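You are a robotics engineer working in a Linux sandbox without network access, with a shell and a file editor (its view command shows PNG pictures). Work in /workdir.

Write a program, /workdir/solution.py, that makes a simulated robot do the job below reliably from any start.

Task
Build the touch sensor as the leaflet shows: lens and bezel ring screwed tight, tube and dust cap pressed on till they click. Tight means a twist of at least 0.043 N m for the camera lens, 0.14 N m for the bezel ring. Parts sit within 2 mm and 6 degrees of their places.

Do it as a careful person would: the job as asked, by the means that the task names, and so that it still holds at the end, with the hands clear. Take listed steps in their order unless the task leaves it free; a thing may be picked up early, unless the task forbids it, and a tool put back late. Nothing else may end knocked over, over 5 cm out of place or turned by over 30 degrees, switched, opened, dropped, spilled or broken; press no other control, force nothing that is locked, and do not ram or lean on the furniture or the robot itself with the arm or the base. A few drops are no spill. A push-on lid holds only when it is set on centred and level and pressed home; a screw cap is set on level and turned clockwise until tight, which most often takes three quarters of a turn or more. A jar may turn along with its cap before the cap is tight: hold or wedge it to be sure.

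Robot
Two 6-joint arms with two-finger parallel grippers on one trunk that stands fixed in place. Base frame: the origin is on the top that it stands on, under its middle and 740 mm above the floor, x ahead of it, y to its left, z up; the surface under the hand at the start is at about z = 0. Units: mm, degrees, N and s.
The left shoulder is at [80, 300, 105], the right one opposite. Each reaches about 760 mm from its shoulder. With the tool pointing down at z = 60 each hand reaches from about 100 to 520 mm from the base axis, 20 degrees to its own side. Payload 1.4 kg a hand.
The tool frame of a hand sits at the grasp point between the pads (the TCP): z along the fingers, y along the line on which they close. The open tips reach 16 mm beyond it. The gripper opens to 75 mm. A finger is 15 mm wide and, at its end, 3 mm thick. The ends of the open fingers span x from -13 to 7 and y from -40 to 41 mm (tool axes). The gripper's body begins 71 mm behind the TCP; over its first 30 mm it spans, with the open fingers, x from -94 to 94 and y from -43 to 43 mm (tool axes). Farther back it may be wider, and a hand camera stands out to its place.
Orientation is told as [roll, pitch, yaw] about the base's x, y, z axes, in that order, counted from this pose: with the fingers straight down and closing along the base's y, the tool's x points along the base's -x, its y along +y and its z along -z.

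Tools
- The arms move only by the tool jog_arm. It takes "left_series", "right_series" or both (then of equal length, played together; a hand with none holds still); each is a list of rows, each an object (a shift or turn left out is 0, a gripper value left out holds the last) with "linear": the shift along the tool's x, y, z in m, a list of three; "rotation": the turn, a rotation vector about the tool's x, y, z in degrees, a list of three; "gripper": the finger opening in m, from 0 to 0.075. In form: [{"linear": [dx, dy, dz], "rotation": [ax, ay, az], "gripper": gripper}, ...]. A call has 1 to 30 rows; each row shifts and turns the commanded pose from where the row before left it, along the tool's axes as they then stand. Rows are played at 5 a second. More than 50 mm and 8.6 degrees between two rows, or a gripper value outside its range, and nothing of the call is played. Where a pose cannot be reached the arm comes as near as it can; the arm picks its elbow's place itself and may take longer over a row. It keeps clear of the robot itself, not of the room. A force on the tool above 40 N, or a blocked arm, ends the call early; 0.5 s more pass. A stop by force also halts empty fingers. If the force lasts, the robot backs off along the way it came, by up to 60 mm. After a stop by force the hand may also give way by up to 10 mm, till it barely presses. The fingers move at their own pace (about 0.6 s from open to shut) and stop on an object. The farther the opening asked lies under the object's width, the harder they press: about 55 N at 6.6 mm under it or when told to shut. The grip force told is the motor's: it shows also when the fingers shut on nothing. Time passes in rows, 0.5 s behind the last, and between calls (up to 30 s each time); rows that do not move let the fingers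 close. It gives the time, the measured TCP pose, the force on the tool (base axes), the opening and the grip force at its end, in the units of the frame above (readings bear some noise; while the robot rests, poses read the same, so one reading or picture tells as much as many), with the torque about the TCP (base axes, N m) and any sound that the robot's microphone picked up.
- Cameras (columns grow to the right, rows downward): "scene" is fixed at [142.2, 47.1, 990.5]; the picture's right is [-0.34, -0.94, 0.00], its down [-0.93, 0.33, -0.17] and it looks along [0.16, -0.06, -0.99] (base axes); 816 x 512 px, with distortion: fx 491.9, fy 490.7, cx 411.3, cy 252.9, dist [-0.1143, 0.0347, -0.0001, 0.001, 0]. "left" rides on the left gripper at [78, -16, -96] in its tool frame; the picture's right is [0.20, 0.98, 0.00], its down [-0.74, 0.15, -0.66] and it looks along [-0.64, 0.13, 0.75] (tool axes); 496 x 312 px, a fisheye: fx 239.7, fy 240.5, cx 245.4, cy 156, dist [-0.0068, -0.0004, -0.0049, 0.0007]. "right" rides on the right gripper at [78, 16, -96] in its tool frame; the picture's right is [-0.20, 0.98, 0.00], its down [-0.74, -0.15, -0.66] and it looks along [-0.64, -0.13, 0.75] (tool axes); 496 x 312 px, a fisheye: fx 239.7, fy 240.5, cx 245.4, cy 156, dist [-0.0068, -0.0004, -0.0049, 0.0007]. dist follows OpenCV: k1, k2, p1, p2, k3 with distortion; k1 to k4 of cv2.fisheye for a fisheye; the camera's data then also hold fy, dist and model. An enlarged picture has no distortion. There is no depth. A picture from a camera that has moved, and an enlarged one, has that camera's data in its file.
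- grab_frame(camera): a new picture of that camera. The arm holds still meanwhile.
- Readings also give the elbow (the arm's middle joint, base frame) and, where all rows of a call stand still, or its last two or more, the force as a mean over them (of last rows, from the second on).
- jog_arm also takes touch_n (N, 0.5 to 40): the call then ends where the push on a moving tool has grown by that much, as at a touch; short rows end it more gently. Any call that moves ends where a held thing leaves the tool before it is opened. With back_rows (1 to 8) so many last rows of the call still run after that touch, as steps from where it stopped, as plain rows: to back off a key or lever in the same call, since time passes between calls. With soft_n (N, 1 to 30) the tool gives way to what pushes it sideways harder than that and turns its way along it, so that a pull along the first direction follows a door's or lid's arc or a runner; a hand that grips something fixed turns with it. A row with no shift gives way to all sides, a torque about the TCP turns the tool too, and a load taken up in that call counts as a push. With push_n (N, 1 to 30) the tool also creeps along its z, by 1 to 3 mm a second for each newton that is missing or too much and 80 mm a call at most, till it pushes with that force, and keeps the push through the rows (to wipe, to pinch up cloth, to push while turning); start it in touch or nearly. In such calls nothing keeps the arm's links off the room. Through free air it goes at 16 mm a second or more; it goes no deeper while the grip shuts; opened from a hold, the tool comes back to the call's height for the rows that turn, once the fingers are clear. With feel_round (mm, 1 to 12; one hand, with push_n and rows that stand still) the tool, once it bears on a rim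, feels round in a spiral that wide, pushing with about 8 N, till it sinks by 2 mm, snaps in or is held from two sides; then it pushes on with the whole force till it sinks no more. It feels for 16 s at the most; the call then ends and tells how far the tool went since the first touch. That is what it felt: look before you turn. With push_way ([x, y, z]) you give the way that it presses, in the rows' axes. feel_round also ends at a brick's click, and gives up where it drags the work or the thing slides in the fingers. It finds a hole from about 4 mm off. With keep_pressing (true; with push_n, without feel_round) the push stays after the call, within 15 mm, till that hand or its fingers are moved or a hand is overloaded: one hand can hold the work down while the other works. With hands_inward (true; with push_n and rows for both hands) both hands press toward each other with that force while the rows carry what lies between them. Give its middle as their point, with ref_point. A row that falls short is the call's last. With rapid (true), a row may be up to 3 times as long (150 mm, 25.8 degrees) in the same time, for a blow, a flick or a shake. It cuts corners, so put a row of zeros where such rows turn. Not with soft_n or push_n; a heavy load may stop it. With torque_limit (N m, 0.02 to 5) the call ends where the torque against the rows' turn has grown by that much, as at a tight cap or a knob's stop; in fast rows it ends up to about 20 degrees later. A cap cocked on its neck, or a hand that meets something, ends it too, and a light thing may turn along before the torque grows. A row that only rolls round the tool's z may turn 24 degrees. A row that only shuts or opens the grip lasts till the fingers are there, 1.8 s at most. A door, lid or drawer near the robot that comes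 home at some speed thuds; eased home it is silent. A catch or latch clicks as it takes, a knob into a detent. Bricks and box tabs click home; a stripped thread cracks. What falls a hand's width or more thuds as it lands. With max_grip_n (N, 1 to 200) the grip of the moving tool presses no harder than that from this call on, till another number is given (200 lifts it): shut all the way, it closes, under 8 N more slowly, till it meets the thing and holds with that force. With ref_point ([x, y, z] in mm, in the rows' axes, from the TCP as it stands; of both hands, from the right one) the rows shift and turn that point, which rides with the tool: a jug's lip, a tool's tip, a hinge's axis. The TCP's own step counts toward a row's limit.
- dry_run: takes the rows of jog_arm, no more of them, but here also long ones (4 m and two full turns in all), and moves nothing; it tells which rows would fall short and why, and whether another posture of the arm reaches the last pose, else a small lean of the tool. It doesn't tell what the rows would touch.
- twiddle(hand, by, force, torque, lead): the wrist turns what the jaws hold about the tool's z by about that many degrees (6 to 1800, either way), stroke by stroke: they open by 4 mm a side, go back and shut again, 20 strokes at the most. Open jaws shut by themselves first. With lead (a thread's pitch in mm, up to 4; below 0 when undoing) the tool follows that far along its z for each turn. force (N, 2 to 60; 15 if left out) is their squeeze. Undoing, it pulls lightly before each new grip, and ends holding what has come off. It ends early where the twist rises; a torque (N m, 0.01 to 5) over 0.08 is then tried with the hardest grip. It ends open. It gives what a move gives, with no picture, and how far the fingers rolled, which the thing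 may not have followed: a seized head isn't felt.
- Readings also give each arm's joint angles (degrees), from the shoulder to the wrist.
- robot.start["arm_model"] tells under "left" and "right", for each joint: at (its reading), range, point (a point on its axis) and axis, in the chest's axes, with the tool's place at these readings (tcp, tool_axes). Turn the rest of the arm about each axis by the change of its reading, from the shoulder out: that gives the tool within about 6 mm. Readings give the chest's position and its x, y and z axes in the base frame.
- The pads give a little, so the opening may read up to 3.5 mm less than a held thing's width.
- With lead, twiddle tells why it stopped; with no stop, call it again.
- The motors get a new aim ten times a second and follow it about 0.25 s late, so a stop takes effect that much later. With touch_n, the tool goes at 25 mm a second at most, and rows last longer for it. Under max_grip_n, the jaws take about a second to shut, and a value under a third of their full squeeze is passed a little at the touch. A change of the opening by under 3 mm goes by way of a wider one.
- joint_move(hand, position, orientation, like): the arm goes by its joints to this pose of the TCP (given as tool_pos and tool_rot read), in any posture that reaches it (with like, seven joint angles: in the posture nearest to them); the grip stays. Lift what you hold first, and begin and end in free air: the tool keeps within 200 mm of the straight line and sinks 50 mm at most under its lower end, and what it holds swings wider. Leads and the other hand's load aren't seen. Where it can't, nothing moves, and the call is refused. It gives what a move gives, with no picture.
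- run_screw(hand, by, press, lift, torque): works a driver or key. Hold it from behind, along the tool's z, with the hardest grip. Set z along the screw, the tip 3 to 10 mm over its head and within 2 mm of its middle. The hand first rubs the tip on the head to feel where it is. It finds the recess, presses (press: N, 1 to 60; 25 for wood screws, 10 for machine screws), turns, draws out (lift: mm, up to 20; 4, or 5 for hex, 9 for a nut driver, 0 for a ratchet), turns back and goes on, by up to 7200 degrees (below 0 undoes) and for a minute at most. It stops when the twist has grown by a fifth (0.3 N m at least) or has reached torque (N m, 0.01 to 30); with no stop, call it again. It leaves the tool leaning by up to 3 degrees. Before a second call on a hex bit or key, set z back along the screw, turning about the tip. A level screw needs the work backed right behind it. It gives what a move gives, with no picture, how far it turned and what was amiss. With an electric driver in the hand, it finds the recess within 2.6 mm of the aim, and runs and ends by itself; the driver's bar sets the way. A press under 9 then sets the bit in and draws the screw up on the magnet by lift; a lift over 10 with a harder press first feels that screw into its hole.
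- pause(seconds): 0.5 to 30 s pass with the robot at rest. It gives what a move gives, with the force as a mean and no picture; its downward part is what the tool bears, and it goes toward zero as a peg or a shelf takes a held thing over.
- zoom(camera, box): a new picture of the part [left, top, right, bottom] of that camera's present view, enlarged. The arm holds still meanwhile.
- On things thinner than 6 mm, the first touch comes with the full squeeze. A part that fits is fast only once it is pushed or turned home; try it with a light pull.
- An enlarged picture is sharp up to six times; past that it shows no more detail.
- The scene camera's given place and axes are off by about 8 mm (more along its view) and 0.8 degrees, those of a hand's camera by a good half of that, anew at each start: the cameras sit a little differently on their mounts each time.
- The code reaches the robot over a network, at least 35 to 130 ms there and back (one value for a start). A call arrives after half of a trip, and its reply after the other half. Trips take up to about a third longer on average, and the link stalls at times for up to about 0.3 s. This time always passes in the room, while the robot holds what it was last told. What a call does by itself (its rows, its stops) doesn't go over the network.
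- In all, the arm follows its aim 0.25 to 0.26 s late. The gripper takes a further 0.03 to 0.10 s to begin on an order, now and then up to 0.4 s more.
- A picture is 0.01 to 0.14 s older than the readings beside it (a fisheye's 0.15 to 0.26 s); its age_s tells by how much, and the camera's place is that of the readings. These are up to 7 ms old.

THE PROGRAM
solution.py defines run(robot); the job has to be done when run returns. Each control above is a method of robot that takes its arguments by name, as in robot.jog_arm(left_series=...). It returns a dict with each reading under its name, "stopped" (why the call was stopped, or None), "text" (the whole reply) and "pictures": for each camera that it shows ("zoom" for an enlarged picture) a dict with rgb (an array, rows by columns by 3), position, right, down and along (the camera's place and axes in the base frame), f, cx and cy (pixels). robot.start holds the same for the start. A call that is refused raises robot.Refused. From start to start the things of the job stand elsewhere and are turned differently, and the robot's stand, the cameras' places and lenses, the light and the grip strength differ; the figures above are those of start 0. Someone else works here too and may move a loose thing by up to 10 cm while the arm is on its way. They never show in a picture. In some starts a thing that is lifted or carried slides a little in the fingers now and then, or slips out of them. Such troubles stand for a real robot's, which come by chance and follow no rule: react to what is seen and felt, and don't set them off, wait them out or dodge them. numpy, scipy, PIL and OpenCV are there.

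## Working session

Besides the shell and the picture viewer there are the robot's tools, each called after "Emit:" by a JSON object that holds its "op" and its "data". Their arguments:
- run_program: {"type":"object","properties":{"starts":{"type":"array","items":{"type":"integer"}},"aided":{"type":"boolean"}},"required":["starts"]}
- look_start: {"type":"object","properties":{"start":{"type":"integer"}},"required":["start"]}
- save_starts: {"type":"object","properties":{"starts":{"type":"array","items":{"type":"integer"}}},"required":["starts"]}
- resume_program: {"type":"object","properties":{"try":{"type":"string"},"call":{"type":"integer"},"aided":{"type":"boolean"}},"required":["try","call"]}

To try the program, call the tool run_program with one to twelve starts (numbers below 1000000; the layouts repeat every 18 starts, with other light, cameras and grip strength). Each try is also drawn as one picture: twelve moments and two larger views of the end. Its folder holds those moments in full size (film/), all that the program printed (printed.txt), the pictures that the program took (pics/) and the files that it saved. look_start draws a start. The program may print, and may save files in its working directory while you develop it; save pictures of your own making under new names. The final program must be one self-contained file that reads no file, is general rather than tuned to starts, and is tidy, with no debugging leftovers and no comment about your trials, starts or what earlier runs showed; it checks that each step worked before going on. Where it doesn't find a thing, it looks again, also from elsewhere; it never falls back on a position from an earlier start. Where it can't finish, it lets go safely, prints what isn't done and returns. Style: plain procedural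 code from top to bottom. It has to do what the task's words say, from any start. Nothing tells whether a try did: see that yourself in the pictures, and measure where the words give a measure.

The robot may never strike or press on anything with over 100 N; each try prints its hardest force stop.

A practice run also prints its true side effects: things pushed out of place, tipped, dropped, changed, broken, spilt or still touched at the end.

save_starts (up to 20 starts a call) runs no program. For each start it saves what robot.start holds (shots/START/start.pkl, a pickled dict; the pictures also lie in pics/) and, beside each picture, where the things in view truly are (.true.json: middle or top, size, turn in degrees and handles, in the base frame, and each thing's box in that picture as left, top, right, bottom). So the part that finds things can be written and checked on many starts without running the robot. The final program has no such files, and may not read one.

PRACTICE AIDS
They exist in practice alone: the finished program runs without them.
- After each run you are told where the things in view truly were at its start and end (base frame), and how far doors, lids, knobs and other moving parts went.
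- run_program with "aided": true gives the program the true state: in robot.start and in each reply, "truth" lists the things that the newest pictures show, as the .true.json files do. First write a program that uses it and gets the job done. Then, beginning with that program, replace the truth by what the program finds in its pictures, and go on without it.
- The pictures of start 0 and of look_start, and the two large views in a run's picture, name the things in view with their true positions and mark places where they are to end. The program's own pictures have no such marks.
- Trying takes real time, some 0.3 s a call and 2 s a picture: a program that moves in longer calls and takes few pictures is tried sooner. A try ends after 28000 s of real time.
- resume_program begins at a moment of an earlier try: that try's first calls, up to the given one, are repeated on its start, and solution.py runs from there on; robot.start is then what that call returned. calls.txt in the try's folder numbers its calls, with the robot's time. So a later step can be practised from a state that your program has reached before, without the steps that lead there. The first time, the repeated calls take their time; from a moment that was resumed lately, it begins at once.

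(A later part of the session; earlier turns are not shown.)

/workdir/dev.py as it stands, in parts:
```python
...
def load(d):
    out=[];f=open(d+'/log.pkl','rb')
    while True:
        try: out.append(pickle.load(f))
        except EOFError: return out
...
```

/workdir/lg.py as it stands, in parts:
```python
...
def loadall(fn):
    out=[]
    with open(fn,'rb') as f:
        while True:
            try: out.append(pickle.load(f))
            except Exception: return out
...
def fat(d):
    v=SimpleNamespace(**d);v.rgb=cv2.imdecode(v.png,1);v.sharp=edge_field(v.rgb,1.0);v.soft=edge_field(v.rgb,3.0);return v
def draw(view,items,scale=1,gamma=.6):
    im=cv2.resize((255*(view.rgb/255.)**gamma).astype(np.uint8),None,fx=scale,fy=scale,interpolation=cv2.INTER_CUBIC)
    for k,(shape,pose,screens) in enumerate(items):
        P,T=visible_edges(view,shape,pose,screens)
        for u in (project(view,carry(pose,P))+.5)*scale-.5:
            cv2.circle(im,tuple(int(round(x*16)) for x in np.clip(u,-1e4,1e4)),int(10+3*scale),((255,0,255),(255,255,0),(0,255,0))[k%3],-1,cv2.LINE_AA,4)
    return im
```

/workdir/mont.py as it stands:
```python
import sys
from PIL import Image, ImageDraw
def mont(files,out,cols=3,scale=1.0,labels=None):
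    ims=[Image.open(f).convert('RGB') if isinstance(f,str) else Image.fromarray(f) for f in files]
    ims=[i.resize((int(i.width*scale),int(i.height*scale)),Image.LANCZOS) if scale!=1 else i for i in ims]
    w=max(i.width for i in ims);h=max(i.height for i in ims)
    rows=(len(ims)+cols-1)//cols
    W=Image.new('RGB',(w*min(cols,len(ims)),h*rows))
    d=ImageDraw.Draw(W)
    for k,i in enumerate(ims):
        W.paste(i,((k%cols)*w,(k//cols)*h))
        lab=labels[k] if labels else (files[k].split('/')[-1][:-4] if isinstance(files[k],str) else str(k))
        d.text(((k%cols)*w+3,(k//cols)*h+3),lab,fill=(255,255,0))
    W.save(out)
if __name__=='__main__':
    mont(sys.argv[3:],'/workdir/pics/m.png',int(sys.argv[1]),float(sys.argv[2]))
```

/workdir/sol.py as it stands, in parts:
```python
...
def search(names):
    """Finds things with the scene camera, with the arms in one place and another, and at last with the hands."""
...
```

```bash
cd /workdir && echo '{}' > mode.json && cat > m1.py <<'E'
import pickle,re,numpy as np,glob
rs=np.arange(200,59,-6);M={}
for k in range(9):
    for az,z,tw,lean,roll,ok,t in pickle.load(open(f'runs/019_start{k}/map.pkl','rb')):
        m=re.search(r'fall short: row ([\d, ]+)',t);bad=set(int(x)-2 for x in m.group(1).replace(',',' ').split()) if m else set()
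        good=[o and i not in bad for i,o in enumerate(ok)]
        # innermost of the first run of good
        i0=good.index(True) if True in good else None
        if i0 is None: M[az,z,tw,lean,roll]=(999,' ');continue
        i=i0
        while i+1<len(good) and good[i+1]: i+=1
        M[az,z,tw,lean,roll]=(rs[i],'j' if i+1<len(ok) and not ok[i+1] else ' ')
pickle.dump(M,open('rmin.pkl','wb'))
if __name__=='__main__':
  for az in (0,30):
    print('az',az,'cols twist -120..120 for z=22 | z=50 | z=85')
    for lean in (-42,-28,-14,0,14,28,42):
        print(f'{lean:4d}',' | '.join(' '.join(f'{M[az,z,tw,lean,0][0]:3d}{M[az,z,tw,lean,0][1]}' for tw in range(-120,121,30)) for z in(22,50,85)))
  print('by az, z=22, lean 0 | -14| -28')
  for az in range(-120,121,30): print(f'{az:4d}',' | '.join(' '.join(f'{M[az,22,tw,l,0][0]:3d}{M[az,22,tw,l,0][1]}' for tw in range(-120,121,30)) for l in(0,-14,-28)))
  print('roll az0 z22')
  for roll in(-15,15):
    for lean in (-28,-14,0,14,28): print(roll,lean,[int(M[0,22,tw,lean,roll][0]) for tw in(-120,-90,-60,60,90,120)])
E
python3 m1.py
```

```text
az 0 cols twist -120..120 for z=22 | z=50 | z=85
 -42 140  110   98   86   80   62   80  104  134  | 158  116   92   86   80   74   86  116  152  | 146  122   98  999  999  999  104  116  152 
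 -28 158  116  104  110  104   74   80  122  152  | 152  122   92   98   98   68   92  122  152  | 152  122  104   86   86   86  104  116  152 
 -14 146  122  104  140  134   80   98  128  146  | 152  128  110  122  122   68  104  128  152  | 146  116  104   98   98   80  104  116  146 
   0 152  128  122  158  164   98  116  128  152  | 152  128  122  146  152   86  122  134  152  | 140  116  110  110  116   86  110  122  140 
  14 999  128  128  176  194  122  128  134  999  | 999  134  134  164  182   98  128  134  999  | 999  122  122  140  158   92  116  122  999 
  28 999  134  134  170  999  116  134  134  999  | 999  128  140  182  999  122  140  128  999  | 999  122j 128  158  200   98  122  122j 999 
  42 999  999  128  182  999  170  134  999  999  | 999  999  146  170  999  128  146  999  999  | 999  999  134  188  999  116  134  999  999 
az 30 cols twist -120..120 for z=22 | z=50 | z=85
 -42 128  104   98   92   80   98  116  140  176  | 140  116   92   86   92   98  104  140  188  | 146  122   98  999  999  999  104  116  152 
 -28 128  116  104  110  104   98  116  140  188  | 152  122   92   98   98   98  104  134  182  | 152  122  104   86   86   86  104  116  152 
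 -14 146  122  104  140  134  104  110  134  182  | 152  128  110  122  122   98  110  128  152  | 146  116  104   98   98   86  104  116  146 
   0 152  128  116  158  164  110  122  134  152  | 152  128  122  146  152   98  122  134  152  | 140  122  110  110  122   86  116  122  140 
  14 999  134  128  176  194  122  128  134  999  | 999  134  134  164  182   98  128  134  999  | 999  122  122  140  164   92  116  122  999 
  28 999  134  134  170  999  122  134  134  999  | 999  134  140  182  999  122  140  128  999  | 999  122j 128  158  200   98  128  122j 999 
  42 999  999  152  999  999  134  134  999  999  | 999  999  146  170  999  128  146  999  999  | 999  999  134  194  999  116  134  999  999 
by az, z=22, lean 0 | -14| -28
-120 999  146  116  999  999  999  152  158  176  | 999  140  104  999  999  999  999  158  999  | 999  134  104  999  999  999  999  164  999 
 -90 182  170  999  158  164  128  158  170  188  | 188  170  999  999  999  128  152  170  188  | 194  999  999  999  999  122  152  170  194 
 -60 176  158  152  158  164   98  116  152  152  | 999  158  152  140  134   92  104  140  158  | 999  176  146  128  110   86   80  134  158 
 -30 152  134  116  158  164  104  116  128  152  | 188  140  116  140  134   86  104  128  146  | 188  146  116  110  104   74   74  122  134 
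   0 152  128  122  158  164   98  116  128  152  | 146  122  104  140  134   80   98  128  146  | 158  116  104  110  104   74   80  122  152 
  30 152  128  116  158  164  110  122  134  152  | 146  122  104  140  134  104  110  134  182  | 128  116  104  110  104   98  116  140  188 
  60 152  146  122  158  164  134  152  158  176  | 152  134  104  140  134  128  146  158  999  | 152  134  104  110  104  128  146  158  999 
  90 182  164  158  158  164  128  158  164  182  | 188  164  146  140  134  122  152  170  188  | 194  164  146  116  104  122  146  164  194 
 120 176  158  152  158  164  104  116  146  152  | 999  158  146  140  134   86  122j 188j 200j | 999  158  146  128  104   86  170j 999  999 
roll az0 z22
-15 -28 [152, 110, 80, 92, 122, 140]
-15 -14 [134, 110, 98, 98, 134, 152]
-15 0 [134, 116, 110, 122, 140, 152]
-15 14 [128, 116, 116, 134, 146, 999]
-15 28 [999, 110, 122, 140, 146, 999]
15 -28 [146, 116, 140, 80, 110, 146]
15 -14 [158, 122, 140, 98, 110, 134]
15 0 [158, 134, 128, 104, 116, 134]
15 14 [999, 140, 128, 116, 116, 122]
15 28 [999, 146, 134, 122, 110, 999]
```

```bash
cd /workdir && awk '$1>=515' runs/018_start7/out.txt | cut -c1-200 | head -40;  grep -c dry_run runs/018_start7/out.txt; awk '$1>=44 && $1<=125' runs/018_start7/out.txt | grep -E "fallen|PRINT|grasp|recogn" | cut -c1-260
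```

```text
515 grasp tube left cost 2.43 twist 0.00 lean 0 True  | 8,-99 z0 y69 t0 F 228,92 y178
520 MOVED sensor tube [8.0, -99.0, 24.0] [-27.0, -161.0, 24.0] 0  | 8,-99 z0 y69 t0 F 228,92 y178
521 recognise tube 14 [ -4.6 -12.2   5.1   0.3  -0.2   0. ] 0.12 #63 | -27,-161 z0 y79 t0 F 228,92 y178
521 candidate tube [ 152. -142.] 0.54  | -27,-161 z0 y79 t0 F 228,92 y178
521 recognise tube 14 [12.8 -6.7 -6.   1.   0.9 -0. ] 0.18 #64 | -27,-161 z0 y79 t0 F 228,92 y178
521 candidate tube [  34. -178.] 0.39  | -27,-161 z0 y79 t0 F 228,92 y178
521 recognise tube 14 [-2.  10.3 11.2 -0.2 -0.1 -0. ] 0.14 #65 | -27,-161 z0 y79 t0 F 228,92 y178
521 candidate tube [ -24. -136.] 0.31  | -27,-161 z0 y79 t0 F 228,92 y178
521 recognise tube 14 [-13.2 -16.5   1.7   0.7  -0.2   0. ] 0.17 #66 | -27,-161 z0 y79 t0 F 228,92 y178
521 candidate tube [  34. -222.] 0.20  | -27,-161 z0 y79 t0 F 228,92 y178
521 recognise tube 14 [ 3.1 -8.9  2.4  0.4  0.2  0. ] 0.22 #67 | -27,-161 z0 y79 t0 F 228,92 y178
521 candidate tube [  98. -220.] 0.19  | -27,-161 z0 y79 t0 F 228,92 y178
521 recognise tube 14 [-18.9   7.3  12.2  -0.8  -0.6   0. ] 0.16 #68 | -27,-161 z0 y79 t0 F 228,92 y178
521 PRINT tube: the tube is not where it was  | -27,-161 z0 y79 t0 F 228,92 y178
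538 scene tube [ -30. -180.] 0.97 False  | -27,-161 z0 y79 t0 F 228,92 y178
538 recognise tube 12 [ 4.5  3.1 10.8  0.1  0.1 -0. ] 0.49 #69 | -27,-161 z0 y79 t0 F 228,92 y178
538 foot spot [226.7  84.4] 2 [196.  32.] 3.41 116.73  | -27,-161 z0 y79 t0 F 228,92 y178
538 grasp tube left cost 5.48 twist 112.00 lean 0 True  | -27,-161 z0 y79 t0 F 228,92 y178
553 fallen tube [ -16. -170.    0.] ['21:0.31', '44:0.32', '46:0.31', '48:0.29', '52:0.28', '74:0.23', '75:0.22', '119:0.19', '116:0.21', '136:0.25', '136:0.24', '165:0.30'] #70 | -27,-161 z0 y79 t0 F
553 fallen tube [  22. -234.    0.] ['16:0.13', '30:0.13', '40:0.16', '50:0.40', '56:0.19', '101:0.28', '101:0.25', '117:0.53', '106:0.25', '149:0.21', '140:0.17', '165:0.12'] #71 | -27,-161 z0 y79 t0
587 NOTE dry_run ["right hand would fall short: row 24, 25, 26, 27 (row 24: the arm would meet the robot's body; short by 14.0 mm and 5.0 degrees; no clear posture reaches the last pose fro"]  | -27,-
587 NOTE dry_run ["right hand would fall short: row 23, 24, 25, 26, 27 (row 23: the arm would meet the robot's body; short by 7.0 mm and 3.0 degrees; no clear posture reaches the last pose "]  | -27,-
587 NOTE dry_run ["right hand would fall short: row 23, 24, 25, 26, 27 (row 23: the arm would meet the robot's body; short by 13.0 mm and 7.0 degrees; no clear posture reaches the last pose"]  | -27,-
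587 NOTE dry_run ["right hand would fall short: row 20, 21, 22, 24, 25, 26, 27 (row 20: the arm would meet the robot's body; short by 14.0 mm and 3.0 degrees; no clear posture reaches the l"]  | -27,-
587 grasp tube right cost 31.00 twist 78.41 lean 0.00 False  | -27,-161 z0 y79 t0 F 228,92 y178
587 grasp tube right cost 31.41 twist 78.41 lean -28.00 False  | -27,-161 z0 y79 t0 F 228,92 y178
587 NOTE dry_run ["right hand would fall short: row 23, 24, 25, 26, 27 (row 23: the arm would meet the robot's body; short by 4.0 mm and 1.0 degrees; no clear posture reaches the last pose "]  | -27,-
587 NOTE dry_run ["right hand would fall short: row 23, 24, 25, 26, 27 (row 23: the arm would meet the robot's body; short by 8.0 mm and 3.0 degrees; no clear posture reaches the last pose "]  | -27,-
587 NOTE dry_run ["right hand would fall short: row 23, 24, 25, 26, 27 (row 23: the arm would meet the robot's body; short by 14.0 mm and 8.0 degrees; no clear posture reaches the last pose"]  | -27,-
587 NOTE dry_run ["right hand would fall short: row 24, 25, 26, 27 (row 24: the arm would meet the robot's body; short by 12.0 mm and 3.0 degrees; no clear posture reaches the last pose fro"]  | -27,-
587 grasp tube right cost 31.81 twist 78.41 lean 14.00 False  | -27,-161 z0 y79 t0 F 228,92 y178
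587 grasp tube right cost 32.39 twist 78.41 lean -14.00 False  | -27,-161 z0 y79 t0 F 228,92 y178
587 grasp tube right cost 32.81 twist 78.41 lean -42.00 False  | -27,-161 z0 y79 t0 F 228,92 y178
587 grasp tube right cost 33.07 twist 78.41 lean 28.00 False  | -27,-161 z0 y79 t0 F 228,92 y178
587 grasp tube right cost 33.10 twist -101.59 lean 0.00 False  | -27,-161 z0 y79 t0 F 228,92 y178
587 grasp tube right cost 33.87 twist -101.59 lean -14.00 False  | -27,-161 z0 y79 t0 F 228,92 y178
587 grasp tube right cost 36.68 twist -101.59 lean -28.00 False  | -27,-161 z0 y79 t0 F 228,92 y178
587 grasp tube right cost 39.95 twist -101.59 lean -42.00 False  | -27,-161 z0 y79 t0 F 228,92 y178
587 PRINT tube: no hand can get to the tube  | -27,-161 z0 y79 t0 F 228,92 y178
587 foot spot [226.7  84.4] 2 [196.  32.] 3.41 116.73  | -27,-161 z0 y79 t0 F 228,92 y178
105
44 recognise board 8 [-0.   0.7 -1.8  0.4 -0.7 -0.1] 0.58 #10 | 208,-312 z0 y-152 t0 F 228,92 y178
45 PRINT board: a move fell short  | 208,-312 z0 y-152 t0 F 228,92 y178
51 grasp board right cost 3.98 twist 32.90 lean 12 False  | 208,-312 z0 y-152 t0 F 228,92 y178
51 grasp board right cost 4.06 twist 32.90 lean -12 True  | 208,-312 z0 y-152 t0 F 228,92 y178
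55 fallen board [ 206. -326.    0.] ['1:0.51', '1:0.51', '9:0.48', '19:0.37', '67:0.45', '47:0.38', '96:0.34', '89:0.42', '122:0.44', '122:0.44', '175:0.51', '144:0.43', '174:0.53', '177:0.53'] #11 | 208,-312 z0 y-152 t0 F 228,92 y178
55 grasp board right cost 20.19 twist -57.68 lean -42.00 True  | 208,-312 z0 y-152 t0 F 228,92 y178
79 recognise board 14 [-2.1 -4.2 -5.2 -0.3  0.7 -0.7] 0.59 #12 | 208,-312 z0 y-152 t0 F 228,92 y178
82 recognise board 8 [-2.4 -0.3  1.3  0.1  0.2  0.7] 0.48 #13 | 208,-312 z0 y-152 t0 F 228,92 y178
85 recognise board 5 [-0.5 -0.1 -1.   0.2  0.1  0.2] 0.49 #14 | 208,-312 z0 y-152 t0 F 228,92 y178
90 PRINT board: the fingers do not get round the board  | 208,-312 z0 y-152 t0 F 228,92 y178
96 grasp board right cost 20.60 twist 34.50 lean -42.00 True  | 208,-312 z0 y-152 t0 F 228,92 y178
104 fallen board [ 212. -260.    0.] ['7:0.03', '12:0.49', '32:0.04', '33:0.14', '76:0.14', '90:0.81', '95:0.30', '128:0.12', '113:0.24', '157:0.17', '151:0.15', '173:0.10', '173:0.28'] #15 | 208,-312 z0 y-152 t0 F 228,92 y178
104 grasp board right cost 13.77 twist -42.53 lean -28.00 True  | 208,-312 z0 y-152 t0 F 228,92 y178
119 recognise board 14 [ 6.9 -2.5  1.2 -9.5  3.1 -0.2] 0.06 #16 | 208,-312 z0 y-152 t0 F 228,92 y178
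119 recognise board 14 [  0.8  -2.4  -2.7   0.5   0.2 -44.2] 0.62 #17 | 208,-312 z0 y-152 t0 F 228,92 y178
119 grasp board right cost 3.98 twist 31.50 lean -12 True  | 208,-312 z0 y-152 t0 F 228,92 y178
```

```bash
cd /workdir && cat > xs.py <<'E'
import sys,re
for l in open(f'runs/{sys.argv[1]}/out.txt'):
    l=re.sub(' +',' ',l);w=l.split()
    if len(w)<2 or not w[0].isdigit(): continue
    if len(sys.argv)>2 and not int(sys.argv[2])<=int(w[0])<=int(sys.argv[3]): continue
    l=re.sub(r' F -?\d+,-?\d+ y-?\d+','',l).strip()
    if w[1]=='fallen':
        c=re.findall(r"'(\d+):([\d.]+)'",l);c=sorted(c,key=lambda x:-float(x[1]));o=[]
        for t,a in c:
            if all(abs(int(t)-int(u))>12 for u,_ in o): o.append((t,a))
        print(w[0],'fallen',re.search(r'\[.*?\]',l).group(0),' '.join(f'{t}:{a}' for t,a in o[:4]),l[l.index('#'):])
    elif w[1] in('PRINT','=====','closed','put','held','MOVED') or w[1]=='grasp' and 'True' in l or w[1]=='scene' and w[2]=='fallen': print(l.replace('array','')[:150])
E
python3 xs.py 018_start1
```

```text
26 ===== board | 303,352 z0 y-121 t0
26 grasp board left cost 2.93 twist -43.33 lean -24 True | 303,352 z0 y-121 t0
42 grasp board left cost 2.58 twist -44.39 lean 24 True | 303,352 z0 y-121 t0
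63 closed board 14.80 | 303,352 z0 y-122 t0
65 held board [ 0.7 0.2 0. -0.2 -0.5 -0.1] 0.61 #14 | 304,352 z22 y-122 t0
76 PRINT drop at tilt 77.32 | 138,92 z29 y-46 t78
79 PRINT landed | 152,106 z0 y-46 t180
91 grasp board left cost 2.68 twist 13.50 lean 0 True | 152,106 z0 y-46 t180
100 fallen [176. 104. 0.] 179:0.68 147:0.48 126:0.46 108:0.42 #16 | 152,106 z0 y-46 t180
122 MOVED camera board [152.0, 106.0, 8.0] [165.0, 43.0, 8.0] 180 | 152,106 z0 y-46 t180
122 grasp board right cost 20.43 twist 59.03 lean 42.00 True | 165,43 z0 y-46 t180
135 PRINT board the board is not where it was | 165,43 z0 y-46 t180
151 grasp board right cost 2.55 twist 59.59 lean 0 True | 165,43 z0 y-46 t180
165 fallen [192. 40. 0.] 176:0.51 133:0.42 25:0.34 103:0.30 #19 | 165,43 z0 y-46 t180
191 grasp board left cost 20.25 twist 25.24 lean 42.00 True | 165,43 z0 y-46 t180
199 grasp board left cost 20.02 twist 22.70 lean 42.00 True | 165,43 z0 y-46 t180
216 closed board 19.70 | 165,44 z0 y-46 t180
218 held board [-1.4 1.3 0.4 -2. 2. -0.5] 0.53 #24 | 164,43 z20 y-46 t180
235 put down board 5.17 tilt 97.45 twist 84.91 | 227,524 z5 y133 t95
238 MOVED camera board [227.0, 524.0, 24.0] [242.0, 512.0, 8.0] 180 | 227,524 z5 y133 t95
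240 PRINT handled | 242,512 z0 y141 t180
241 grasp board left cost 3.11 twist 90.05 lean 0 True | 242,512 z0 y141 t180
247 fallen [262. 522. 0.] 178:0.59 154:0.46 87:0.45 132:0.43 #25 | 242,512 z0 y141 t180
247 grasp board left cost 20.41 twist -86.81 lean 42.00 True | 242,512 z0 y141 t180
275 grasp board left cost 20.42 twist -86.29 lean 42.00 True | 242,512 z0 y141 t180
292 closed board 19.80 | 242,512 z0 y141 t180
293 held board [-0.1 0.3 0.5 -0.3 0.1 0.1] 0.52 #30 | 242,513 z19 y141 t180
311 put down board 3.23 tilt 94.94 twist 86.24 | 227,525 z2 y-51 t93
313 MOVED camera board [227.0, 525.0, 20.0] [237.0, 503.0, 9.0] 99 | 227,525 z2 y-51 t93
316 PRINT handled | 237,503 z-2 y-31 t99
317 grasp board left cost 3.01 twist -82.46 lean 0 True | 237,503 z-2 y-31 t99
329 fallen [258. 506. 0.] 88:0.43 4:0.41 148:0.36 171:0.36 #31 | 237,503 z-2 y-31 t99
329 grasp board left cost 14.69 twist 11.83 lean -14.00 True | 237,503 z-2 y-31 t99
353 PRINT board the board is not where it was | 237,503 z-2 y-31 t99
371 grasp board left cost 3.25 twist -78.39 lean 0 True | 237,503 z-2 y-31 t99
380 fallen [260. 504. 0.] 85:0.52 99:0.51 175:0.40 155:0.39 #37 | 237,503 z-2 y-31 t99
380 grasp board left cost 14.39 twist 11.25 lean -14.00 True | 237,503 z-2 y-31 t99
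402 PRINT board the board is not where it was | 237,503 z-2 y-31 t99
422 grasp board left cost 3.24 twist -78.31 lean 0 True | 237,503 z-2 y-31 t99
431 fallen [260. 504. 0.] 85:0.52 98:0.52 172:0.41 118:0.34 #43 | 237,503 z-2 y-31 t99
431 grasp board left cost 14.42 twist 10.49 lean -14.00 True | 237,503 z-2 y-31 t99
454 grasp board left cost 14.50 twist 12.89 lean -14.00 True | 237,503 z-2 y-31 t99
459 PRINT board the board is not where it was | 237,503 z-2 y-31 t99
459 ===== board | 237,503 z-2 y-31 t99
471 grasp board left cost 2.80 twist 11.71 lean -24 True | 237,503 z-2 y-31 t99
477 PRINT setup the board is not where it was | 237,503 z-2 y-31 t99
492 grasp board left cost 3.24 twist -78.30 lean 0 True | 237,503 z-2 y-31 t99
501 fallen [260. 504. 0.] 84:0.53 172:0.41 105:0.40 150:0.38 #53 | 237,503 z-2 y-31 t99
501 grasp board left cost 14.36 twist 10.98 lean -14.00 True | 237,503 z-2 y-31 t99
524 grasp board left cost 14.50 twist 13.30 lean -14.00 True | 237,503 z-2 y-31 t99
529 PRINT board the board is not where it was | 237,503 z-2 y-31 t99
545 grasp board left cost 3.24 twist -78.29 lean 0 True | 237,503 z-2 y-31 t99
554 fallen [260. 504. 0.] 99:0.52 85:0.49 172:0.42 151:0.40 #59 | 237,503 z-2 y-31 t99
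554 grasp board left cost 15.54 twist 12.19 lean -14.00 True | 237,503 z-2 y-31 t99
579 grasp board left cost 15.53 twist 11.34 lean -14.00 True | 237,503 z-2 y-31 t99
595 closed board 35.90 | 237,504 z-2 y-31 t99
597 held board [-0.8 1. 0.8 -0.4 -0.4 -0.2] 0.66 #64 | 238,505 z16 y-31 t99
606 put down board 4.51 tilt 42.86 twist 46.81 | 225,524 z0 y7 t44
610 PRINT handled | 226,513 z0 y7 t0
611 grasp board left cost 8.66 twist -44.71 lean 0 True | 226,513 z0 y7 t0
620 fallen [246. 520. 0.] 2:0.74 178:0.72 122:0.49 22:0.46 #65 | 226,513 z0 y7 t0
620 grasp board left cost 2.89 twist -42.88 lean 0 True | 226,513 z0 y7 t0
638 PRINT level | 226,513 z0 y7 t0
638 ===== lens | 305,415 z0 y-16 t0
638 grasp lens left cost 2.50 twist 0.00 lean 24 True | 305,415 z0 y-16 t0
655 closed lens 18.20 | 305,415 z0 y-15 t0
656 held lens [ 0.4 -0.6 0.3 -0.5 -0.1 -0. ] 0.56 #70 | 306,415 z22 y-15 t0
667 PRINT drop at tilt 69.51 | 136,99 z46 y-71 t69
671 PRINT landed | 178,95 z-4 y-95 t90
682 grasp lens right cost 2.62 twist 0.00 lean 0 True | 178,95 z-4 y-95 t90
696 fallen [208. 88. 0.] 88:0.35 23:0.34 152:0.30 174:0.27 #72 | 178,95 z-4 y-95 t90
696 PRINT lens the lens is not where it was | 178,95 z-4 y-95 t90
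717 grasp lens right cost 2.62 twist 0.00 lean 0 True | 178,95 z-4 y-95 t90
730 fallen [208. 88. 0.] 87:0.38 23:0.35 144:0.32 110:0.27 #74 | 178,95 z-4 y-95 t90
730 PRINT lens the lens is not where it was | 178,95 z-4 y-95 t90
752 grasp lens right cost 2.62 twist 0.00 lean 0 True | 178,95 z-4 y-95 t90
766 fallen [206. 88. 0.] 88:0.40 149:0.37 28:0.33 63:0.26 #76 | 178,95 z-4 y-95 t90
766 grasp lens right cost 14.10 twist -70.09 lean 42.00 True | 178,95 z-4 y-95 t90
784 PRINT lens the lens is not where it was | 178,95 z-4 y-95 t90
799 grasp lens right cost 2.62 twist 0.00 lean 0 True | 178,95 z-4 y-95 t90
812 fallen [208. 88. 0.] 87:0.37 16:0.30 106:0.30 151:0.30 #83 | 178,95 z-4 y-95 t90
812 PRINT lens the lens is not where it was | 178,95 z-4 y-95 t90
832 grasp lens right cost 2.62 twist 0.00 lean 0 True | 178,95 z-4 y-95 t90
845 fallen [208. 88. 0.] 153:0.41 86:0.37 25:0.34 134:0.30 #85 | 178,95 z-4 y-95 t90
862 grasp lens left cost 20.68 twist -71.07 lean 14.00 True | 178,95 z-4 y-95 t90
874 PRINT lens the lens is not where it was | 178,95 z-4 y-95 t90
892 grasp lens right cost 2.62 twist 0.00 lean 0 True | 178,95 z-4 y-95 t90
904 fallen [208. 88. 0.] 86:0.36 18:0.33 153:0.33 134:0.30 #93 | 178,95 z-4 y-95 t90
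904 PRINT lens the lens is not where it was | 178,95 z-4 y-95 t90
924 grasp lens right cost 2.62 twist 0.00 lean 0 True | 178,95 z-4 y-95 t90
936 fallen [206. 88. 0.] 89:0.39 17:0.36 176:0.29 108:0.28 #95 | 178,95 z-4 y-95 t90
936 grasp lens right cost 14.06 twist -70.43 lean 42.00 True | 178,95 z-4 y-95 t90
950 PRINT lens the lens is not where it was | 178,95 z-4 y-95 t90
```

```bash
cd /workdir && python3 xs.py 018_start6 | cut -c1-130; python3 xs.py 018_start10 | cut -c1-130
```

```text
26 ===== lens | 377,291 z0 y-94 t0
26 grasp lens left cost 2.50 twist 0.00 lean 24 True | 377,291 z0 y-94 t0
54 closed lens 18.10 | 377,291 z0 y-94 t0
55 held lens [-0. 0.6 0.7 0. 0. -0. ] 0.56 #12 | 377,291 z21 y-94 t0
66 PRINT drop at tilt 79.93 | 410,249 z35 y169 t80
69 PRINT landed | 393,151 z0 y175 t180
84 grasp lens left cost 2.62 twist 0.00 lean 0 True | 393,151 z0 y175 t180
93 fallen [392. 162. 0.] 3:0.42 150:0.41 29:0.39 174:0.39 #14 | 393,151 z0 y175 t180
93 grasp lens left cost 2.70 twist 0.01 lean 0 True | 393,151 z0 y175 t180
107 PRINT level | 393,151 z0 y175 t180
107 ===== tube | 340,48 z0 y-104 t0
107 grasp tube left cost 2.32 twist 0.00 lean 0 True | 340,48 z0 y-104 t0
123 closed tube 48.10 | 340,48 z0 y-104 t0
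124 held tube [-0.8 -0.4 0.3 -0.2 -0. 0. ] 0.63 #19 | 340,48 z15 y-104 t0
133 MOVED camera lens [393.0, 151.0, 10.0] [405.0, 191.0, 10.0] 179 | 340,48 z15 y-104 t0
134 PRINT drop at tilt 74.73 | 399,287 z50 y163 t75
137 PRINT landed | 389,284 z-9 y162 t90
152 scene fallen tube [([388., 286.]), ([406., 316.]), ([412., 196.]), ([354., 292.]), ([306., 158.])] | 389,284 z-9 y162 t90
152 grasp tube left cost 2.51 twist 0.00 lean 0 True | 389,284 z-9 y162 t90
160 fallen [404. 300. 0.] 106:0.42 84:0.35 59:0.31 149:0.25 #22 | 389,284 z-9 y162 t90
160 grasp tube left cost 15.14 twist -14.17 lean 28.00 True | 389,284 z-9 y162 t90
177 PRINT tube the tube is not where it was | 389,284 z-9 y162 t90
189 scene fallen tube [([388., 286.]), ([410., 314.]), ([412., 196.]), ([354., 292.]), ([306., 158.])] | 389,284 z-9 y162 t90
189 grasp tube left cost 2.51 twist 0.00 lean 0 True | 389,284 z-9 y162 t90
197 fallen [404. 300. 0.] 105:0.42 82:0.34 59:0.33 149:0.27 #31 | 389,284 z-9 y162 t90
197 grasp tube left cost 15.07 twist -14.37 lean 28.00 True | 389,284 z-9 y162 t90
214 PRINT tube the tube is not where it was | 389,284 z-9 y162 t90
226 scene fallen tube [([388., 286.]), ([410., 314.]), ([412., 196.]), ([354., 292.]), ([306., 158.])] | 389,284 z-9 y162 t90
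226 grasp tube left cost 2.51 twist 0.00 lean 0 True | 389,284 z-9 y162 t90
236 fallen [404. 300. 0.] 106:0.42 81:0.34 59:0.31 143:0.25 #40 | 389,284 z-9 y162 t90
236 grasp tube left cost 15.00 twist -14.32 lean 28.00 True | 389,284 z-9 y162 t90
252 PRINT tube the tube is not where it was | 389,284 z-9 y162 t90
265 scene fallen tube [([388., 286.]), ([410., 314.]), ([412., 196.]), ([354., 292.]), ([306., 158.])] | 389,284 z-9 y162 t90
265 grasp tube left cost 2.51 twist 0.00 lean 0 True | 389,284 z-9 y162 t90
273 fallen [406. 304. 0.] 94:0.36 118:0.23 31:0.22 165:0.21 #49 | 389,284 z-9 y162 t90
273 fallen [484. 316. 0.] 57:0.14 119:0.12 12:0.11 80:0.11 #50 | 389,284 z-9 y162 t90
273 fallen [392. 272. 0.] 59:0.32 106:0.32 140:0.21 32:0.15 #51 | 389,284 z-9 y162 t90
273 fallen [424. 214. 0.] 147:0.20 96:0.18 127:0.15 56:0.14 #52 | 389,284 z-9 y162 t90
273 PRINT tube the tube is not where it was | 389,284 z-9 y162 t90
327 scene fallen tube [([406., 316.]), ([412., 196.]), ([354., 292.]), ([306., 158.])] | 389,284 z-9 y162 t90
327 grasp tube left cost 2.55 twist 0.00 lean 0 True | 389,284 z-9 y162 t90
336 fallen [402. 294. 0.] 103:0.48 88:0.28 75:0.25 152:0.23 #55 | 389,284 z-9 y162 t90
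336 grasp tube left cost 14.99 twist -13.33 lean 28.00 True | 389,284 z-9 y162 t90
350 PRINT tube the tube is not where it was | 389,284 z-9 y162 t90
363 scene fallen tube [([406., 316.]), ([412., 196.]), ([354., 292.]), ([306., 158.])] | 389,284 z-9 y162 t90
363 grasp tube left cost 2.55 twist 0.00 lean 0 True | 389,284 z-9 y162 t90
372 fallen [402. 294. 0.] 102:0.48 86:0.30 64:0.26 154:0.24 #64 | 389,284 z-9 y162 t90
372 grasp tube left cost 14.94 twist -13.34 lean 28.00 True | 389,284 z-9 y162 t90
388 PRINT tube the tube is not where it was | 389,284 z-9 y162 t90
401 scene fallen tube [([406., 316.]), ([412., 196.]), ([354., 292.]), ([306., 158.])] | 389,284 z-9 y162 t90
401 grasp tube left cost 2.55 twist 0.00 lean 0 True | 389,284 z-9 y162 t90
410 fallen [402. 294. 0.] 102:0.48 89:0.40 68:0.23 152:0.23 #73 | 389,284 z-9 y162 t90
410 grasp tube left cost 14.96 twist -13.42 lean 28.00 True | 389,284 z-9 y162 t90
427 PRINT tube the tube is not where it was | 389,284 z-9 y162 t90
427 ===== lens | 419,189 z0 y162 t180
427 grasp lens left cost 2.50 twist -63.98 lean -24 True | 419,189 z0 y162 t180
438 grasp lens left cost 2.17 twist -0.00 lean 24 True | 419,189 z0 y162 t180
449 PRINT setup the lens is not where it was | 419,189 z0 y162 t180
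461 grasp lens left cost 2.61 twist 0.00 lean 0 True | 419,189 z0 y162 t180
470 fallen [424. 202. 0.] 175:0.39 4:0.38 36:0.32 116:0.31 #88 | 419,189 z0 y162 t180
470 grasp lens left cost 19.46 twist -31.19 lean 42.00 True | 419,189 z0 y162 t180
489 grasp lens left cost 19.39 twist -30.66 lean 42.00 True | 419,189 z0 y162 t180
498 PRINT lens the lens is no longer where it was seen | 419,189 z0 y162 t180
505 grasp lens left cost 19.68 twist -61.94 lean 42.00 True | 419,189 z0 y162 t180
510 fallen [418. 208. 0.] 177:0.47 17:0.35 91:0.35 142:0.35 #92 | 419,189 z0 y162 t180
510 grasp lens left cost 20.01 twist -76.86 lean -42.00 True | 419,189 z0 y162 t180
528 grasp lens left cost 20.23 twist 90.97 lean 42.00 True | 419,189 z0 y162 t180
546 PRINT lens the lens is no longer where it was seen | 419,189 z0 y162 t180
553 grasp lens left cost 20.30 twist -61.82 lean 42.00 True | 419,189 z0 y162 t180
563 fallen [418. 208. 0.] 178:0.46 143:0.35 11:0.34 102:0.32 #96 | 419,189 z0 y162 t180
563 grasp lens left cost 20.19 twist -52.38 lean 42.00 True | 419,189 z0 y162 t180
582 PRINT lens the lens is no longer where it was seen | 419,189 z0 y162 t180
588 grasp lens left cost 20.10 twist -83.75 lean -42.00 True | 419,189 z0 y162 t180
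596 PRINT lens the lens is not where it was | 419,189 z0 y162 t180
610 grasp lens left cost 2.61 twist 0.00 lean 0 True | 419,189 z0 y162 t180
620 fallen [424. 202. 0.] 3:0.42 29:0.41 174:0.39 150:0.35 #100 | 419,189 z0 y162 t180
620 grasp lens left cost 2.69 twist 0.02 lean 0 True | 419,189 z0 y162 t180
634 PRINT level | 419,189 z0 y162 t180
634 ===== board | 268,204 z0 y98 t0
634 grasp board left cost 2.11 twist 32.36 lean -24 True | 268,204 z0 y98 t0
650 closed board 35.30 | 268,204 z0 y98 t0
650 PRINT setup the fingers missed the board | 268,204 z0 y98 t0
656 grasp board left cost 2.40 twist -56.86 lean 0 True | 268,204 z0 y98 t0
663 fallen [272. 218. 0.] 178:0.71 1:0.69 161:0.48 126:0.47 #105 | 268,204 z0 y98 t0
663 grasp board left cost 20.72 twist 33.78 lean -28.00 True | 268,204 z0 y98 t0
686 grasp board left cost 20.70 twist 33.28 lean -28.00 True | 268,204 z0 y98 t0
704 PRINT board the fingers do not get round the board | 268,204 z0 y98 t0
708 grasp board left cost 21.42 twist 33.02 lean 28.00 True | 268,204 z0 y98 t0
714 fallen [272. 212. 0.] 2:0.65 178:0.61 16:0.46 94:0.43 #110 | 268,204 z0 y98 t0
714 grasp board left cost 2.52 twist -56.58 lean 0 True | 268,204 z0 y98 t0
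738 PRINT level | 268,204 z0 y98 t0
25 ===== tube | 382,66 z0 y-150 t0
25 grasp tube left cost 2.32 twist 0.00 lean 0 True | 382,66 z0 y-150 t0
42 grasp tube left cost 2.18 twist -0.00 lean 24 True | 382,66 z0 y-150 t0
62 closed tube 48.50 | 382,66 z0 y-150 t0
63 held tube [-0. -0.1 0.5 -0. -0. 0. ] 0.58 #14 | 380,67 z16 y-150 t1
73 PRINT drop at tilt 92.12 | 413,311 z35 y160 t92
76 PRINT landed | 432,363 z0 y136 t0
91 grasp tube left cost 2.73 twist -64.00 lean 0 True | 432,363 z0 y136 t0
101 fallen [422. 368. 0.] 1:0.61 180:0.53 60:0.31 33:0.30 #16 | 432,363 z0 y136 t0
101 grasp tube left cost 2.50 twist -64.00 lean 0 True | 432,363 z0 y136 t0
117 PRINT level | 432,363 z0 y136 t0
117 ===== ring | 346,412 z0 y71 t0
117 grasp ring left cost 1.99 twist 0.00 lean 24 True | 346,412 z0 y71 t0
133 closed ring 47.90 | 346,412 z0 y71 t0
134 held ring [-0.4 -0. 0.4 -0.3 0. -0. ] 0.49 #21 | 346,412 z22 y71 t0
142 PRINT setup stopped in row 30 (left hand): the force on the tool passed its limit at 40 N (the readings are from after the sto
156 put down ring -1.44 tilt 0.00 twist -0.01 | 406,224 z0 y36 t0
158 put down ring -1.85 tilt 0.00 twist -0.01 | 407,224 z0 y35 t0
161 grasp ring left cost 2.27 twist -48.00 lean 0 True | 407,224 z0 y35 t0
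168 fallen [394. 248. 0.] 1:0.66 179:0.46 140:0.39 36:0.34 #22 | 407,224 z0 y35 t0
168 grasp ring left cost 2.35 twist -48.00 lean 0 True | 407,224 z0 y35 t0
182 PRINT level | 407,224 z0 y35 t0
182 ===== dome | 149,-66 z0 y-82 t0
182 grasp dome left cost 2.14 twist 0.00 lean 24 True | 149,-66 z0 y-82 t0
201 closed dome 41.80 | 149,-66 z0 y-82 t0
202 held dome [ 1.9 0.1 0.2 -0.3 -0. 0. ] 0.67 #27 | 149,-67 z19 y-82 t0
212 PRINT drop at tilt 94.05 | 377,64 z53 y79 t94
215 PRINT landed | 349,48 z0 y45 t180
232 scene fallen dome [([342., 68.]), ([ 20., -318.]), ([ 58., -262.])] | 349,48 z0 y45 t180
232 grasp dome left cost 2.46 twist 0.00 lean 0 True | 349,48 z0 y45 t180
242 fallen [340. 62. 0.] 140:0.41 118:0.40 176:0.40 6:0.37 #28 | 349,48 z0 y45 t180
242 grasp dome left cost 19.78 twist 9.57 lean 0.00 True | 349,48 z0 y45 t180
257 grasp dome left cost 19.75 twist 8.92 lean 0.00 True | 349,48 z0 y45 t180
264 PRINT dome the dome is no longer where it was seen | 349,48 z0 y45 t180
275 grasp dome right cost 20.50 twist 96.65 lean 28.00 True | 349,48 z0 y45 t180
288 fallen [332. 80. 0.] 177:0.56 12:0.30 68:0.27 151:0.27 #32 | 349,48 z0 y45 t180
310 grasp dome left cost 20.12 twist -75.78 lean 42.00 True | 349,48 z0 y45 t180
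322 grasp dome left cost 19.96 twist -73.94 lean 42.00 True | 349,48 z0 y45 t180
338 closed dome 41.60 | 349,48 z0 y45 t179
339 held dome [-0.1 0.9 1.4 0.1 0.5 -0. ] 0.56 #37 | 348,48 z20 y45 t179
356 put down dome 0.73 tilt 97.44 twist 85.98 | 307,454 z-8 y-133 t96
358 MOVED gel dome [307.0, 454.0, 21.0] [318.0, 434.0, 11.0] 180 | 307,454 z-8 y-133 t96
360 PRINT handled | 318,434 z0 y-58 t180
362 grasp dome left cost 1.98 twist -16.00 lean 0 True | 318,434 z0 y-58 t180
370 fallen [310. 454. 0.] 111:0.41 172:0.41 35:0.34 69:0.34 #38 | 318,434 z0 y-58 t180
370 grasp dome left cost 17.21 twist -16.06 lean 0.00 True | 318,434 z0 y-58 t180
382 PRINT dome the dome is not where it was | 318,434 z0 y-58 t180
390 scene fallen dome [([304., 460.]), ([-108., 608.]), ([-140., 608.]), ([-172., 608.]), ([330., 478.])] | 318,434 z0 y-58 t180
390 grasp dome left cost 2.29 twist -16.00 lean 0 True | 318,434 z0 y-58 t180
396 fallen [310. 454. 0.] 179:0.55 128:0.37 143:0.36 52:0.35 #40 | 318,434 z0 y-58 t180
396 grasp dome left cost 19.40 twist -16.64 lean 42.00 True | 318,434 z0 y-58 t180
411 grasp dome left cost 19.37 twist -16.51 lean 42.00 True | 318,434 z0 y-58 t180
425 closed dome 41.70 | 318,433 z0 y-59 t179
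427 held dome [-1.6 -0.9 0.8 -0.5 0.4 -0. ] 0.58 #45 | 317,432 z19 y-59 t179
440 put down dome 1.24 tilt 96.03 twist 88.07 | 307,454 z-7 y34 t95
442 MOVED gel dome [307.0, 454.0, 21.0] [318.0, 433.0, 11.0] 178 | 307,454 z-7 y34 t95
444 PRINT handled | 318,434 z0 y20 t180
446 grasp dome left cost 1.98 twist -16.00 lean 0 True | 318,434 z0 y20 t180
455 fallen [310. 454. 0.] 110:0.41 172:0.41 71:0.37 125:0.32 #46 | 318,434 z0 y20 t180
455 grasp dome left cost 19.77 twist 74.51 lean -42.00 True | 318,434 z0 y20 t180
473 grasp dome left cost 19.82 twist 74.41 lean -42.00 True | 318,434 z0 y20 t180
489 PRINT dome the fingers do not get round the dome | 318,434 z0 y20 t180
494 grasp dome left cost 19.71 twist -5.50 lean 42.00 True | 318,434 z0 y20 t180
502 fallen [316. 462. 0.] 127:0.36 8:0.34 72:0.34 176:0.34 #51 | 318,434 z0 y20 t180
502 fallen [290. 444. 0.] 117:0.33 68:0.31 176:0.29 13:0.28 #52 | 318,434 z0 y20 t180
502 PRINT dome the dome is not where it was | 318,434 z0 y20 t180
530 scene fallen dome [([-108., 608.]), ([-140., 608.]), ([-172., 608.]), ([330., 478.])] | 318,434 z0 y20 t180
530 grasp dome left cost 35.99 twist -64.00 lean 0 True | 318,434 z0 y20 t180
538 fallen [-116. 620. 0.] 66:0.61 117:0.58 159:0.19 45:0.18 #53 | 318,434 z0 y20 t180
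538 grasp dome left cost 44.22 twist -28.70 lean -14.00 True | 318,434 z0 y20 t180
553 grasp dome left cost 43.88 twist -27.00 lean -14.00 True | 318,434 z0 y20 t180
570 closed dome 0.00 | 318,434 z0 y20 t180
570 PRINT dome the fingers missed the dome | 318,434 z0 y20 t180
570 ===== cap | 282,-51 z0 y-55 t0
572 grasp cap left cost 2.62 twist 0.00 lean 24 True | 282,-51 z0 y-55 t0
595 closed cap 54.70 | 282,-52 z0 y-55 t0
596 held cap [ 0.4 0.8 0.9 -0.1 0.2 -0. ] 0.75 #61 | 282,-52 z17 y-55 t0
608 PRINT drop at tilt 97.23 | 360,44 z53 y-124 t98
611 PRINT landed | 378,95 z0 y-111 t180
623 grasp cap left cost 2.44 twist 0.00 lean 0 True | 378,95 z0 y-111 t180
634 fallen [366. 116. 0.] 0:0.67 179:0.64 34:0.38 145:0.37 #63 | 378,95 z0 y-111 t180
634 grasp cap left cost 2.18 twist -0.00 lean 0 True | 378,95 z0 y-111 t180
650 PRINT level | 378,95 z0 y-111 t180
650 ===== disc | 290,245 z0 y112 t0
650 grasp disc left cost 1.85 twist 0.00 lean 0 True | 290,245 z0 y112 t0
666 closed disc 34.10 | 290,244 z0 y112 t0
667 held disc [-0. -1.7 0.1 0. -0.2 0. ] 0.60 #68 | 290,244 z18 y112 t0
680 PRINT drop at tilt 75.45 | 317,421 z67 y-123 t78
683 PRINT landed | 327,388 z0 y-72 t0
684 PRINT disc a pose is out of reach | 327,388 z0 y-72 t0
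686 PRINT disc a pose is out of reach | 327,388 z0 y-72 t0
688 PRINT disc a pose is out of reach | 327,388 z0 y-72 t0
690 PRINT disc a pose is out of reach | 327,388 z0 y-72 t0
691 PRINT disc a pose is out of reach | 327,388 z0 y-72 t0
693 PRINT disc a pose is out of reach | 327,388 z0 y-72 t0
695 PRINT disc a pose is out of reach | 327,388 z0 y-72 t0
```

```bash
cd /workdir && cat > vx.py <<'E'
"""vx.py COLS SCALE DRAW run:idx,idx .. -> pics/m.png"""
from lg import *
from mont import mont
ims=[];lab=[]
for a in sys.argv[4:]:
    run,idx=a.split(':');V={d['n']:d for d in loadall(f'runs/{run}/views.pkl')}
    for i in map(int,idx.split(',')):
        d=V[i];v=fat(d['view'])
        ims.append(draw(v,[(d['shape'],d['pose'],v.screens)] if int(sys.argv[3]) else [],float(sys.argv[2]),.8));lab.append(f"{run[4:]}#{i} {d['tag']}"[:30])
mont(ims,'pics/m.png',int(sys.argv[1]),1,lab)
E
python3 vx.py 5 .75 0 018_start1:72,77,37,38,16 018_start6:14,92,55,56,105 018_start10:28,32,63,16,22
```

```text
(no output)
```

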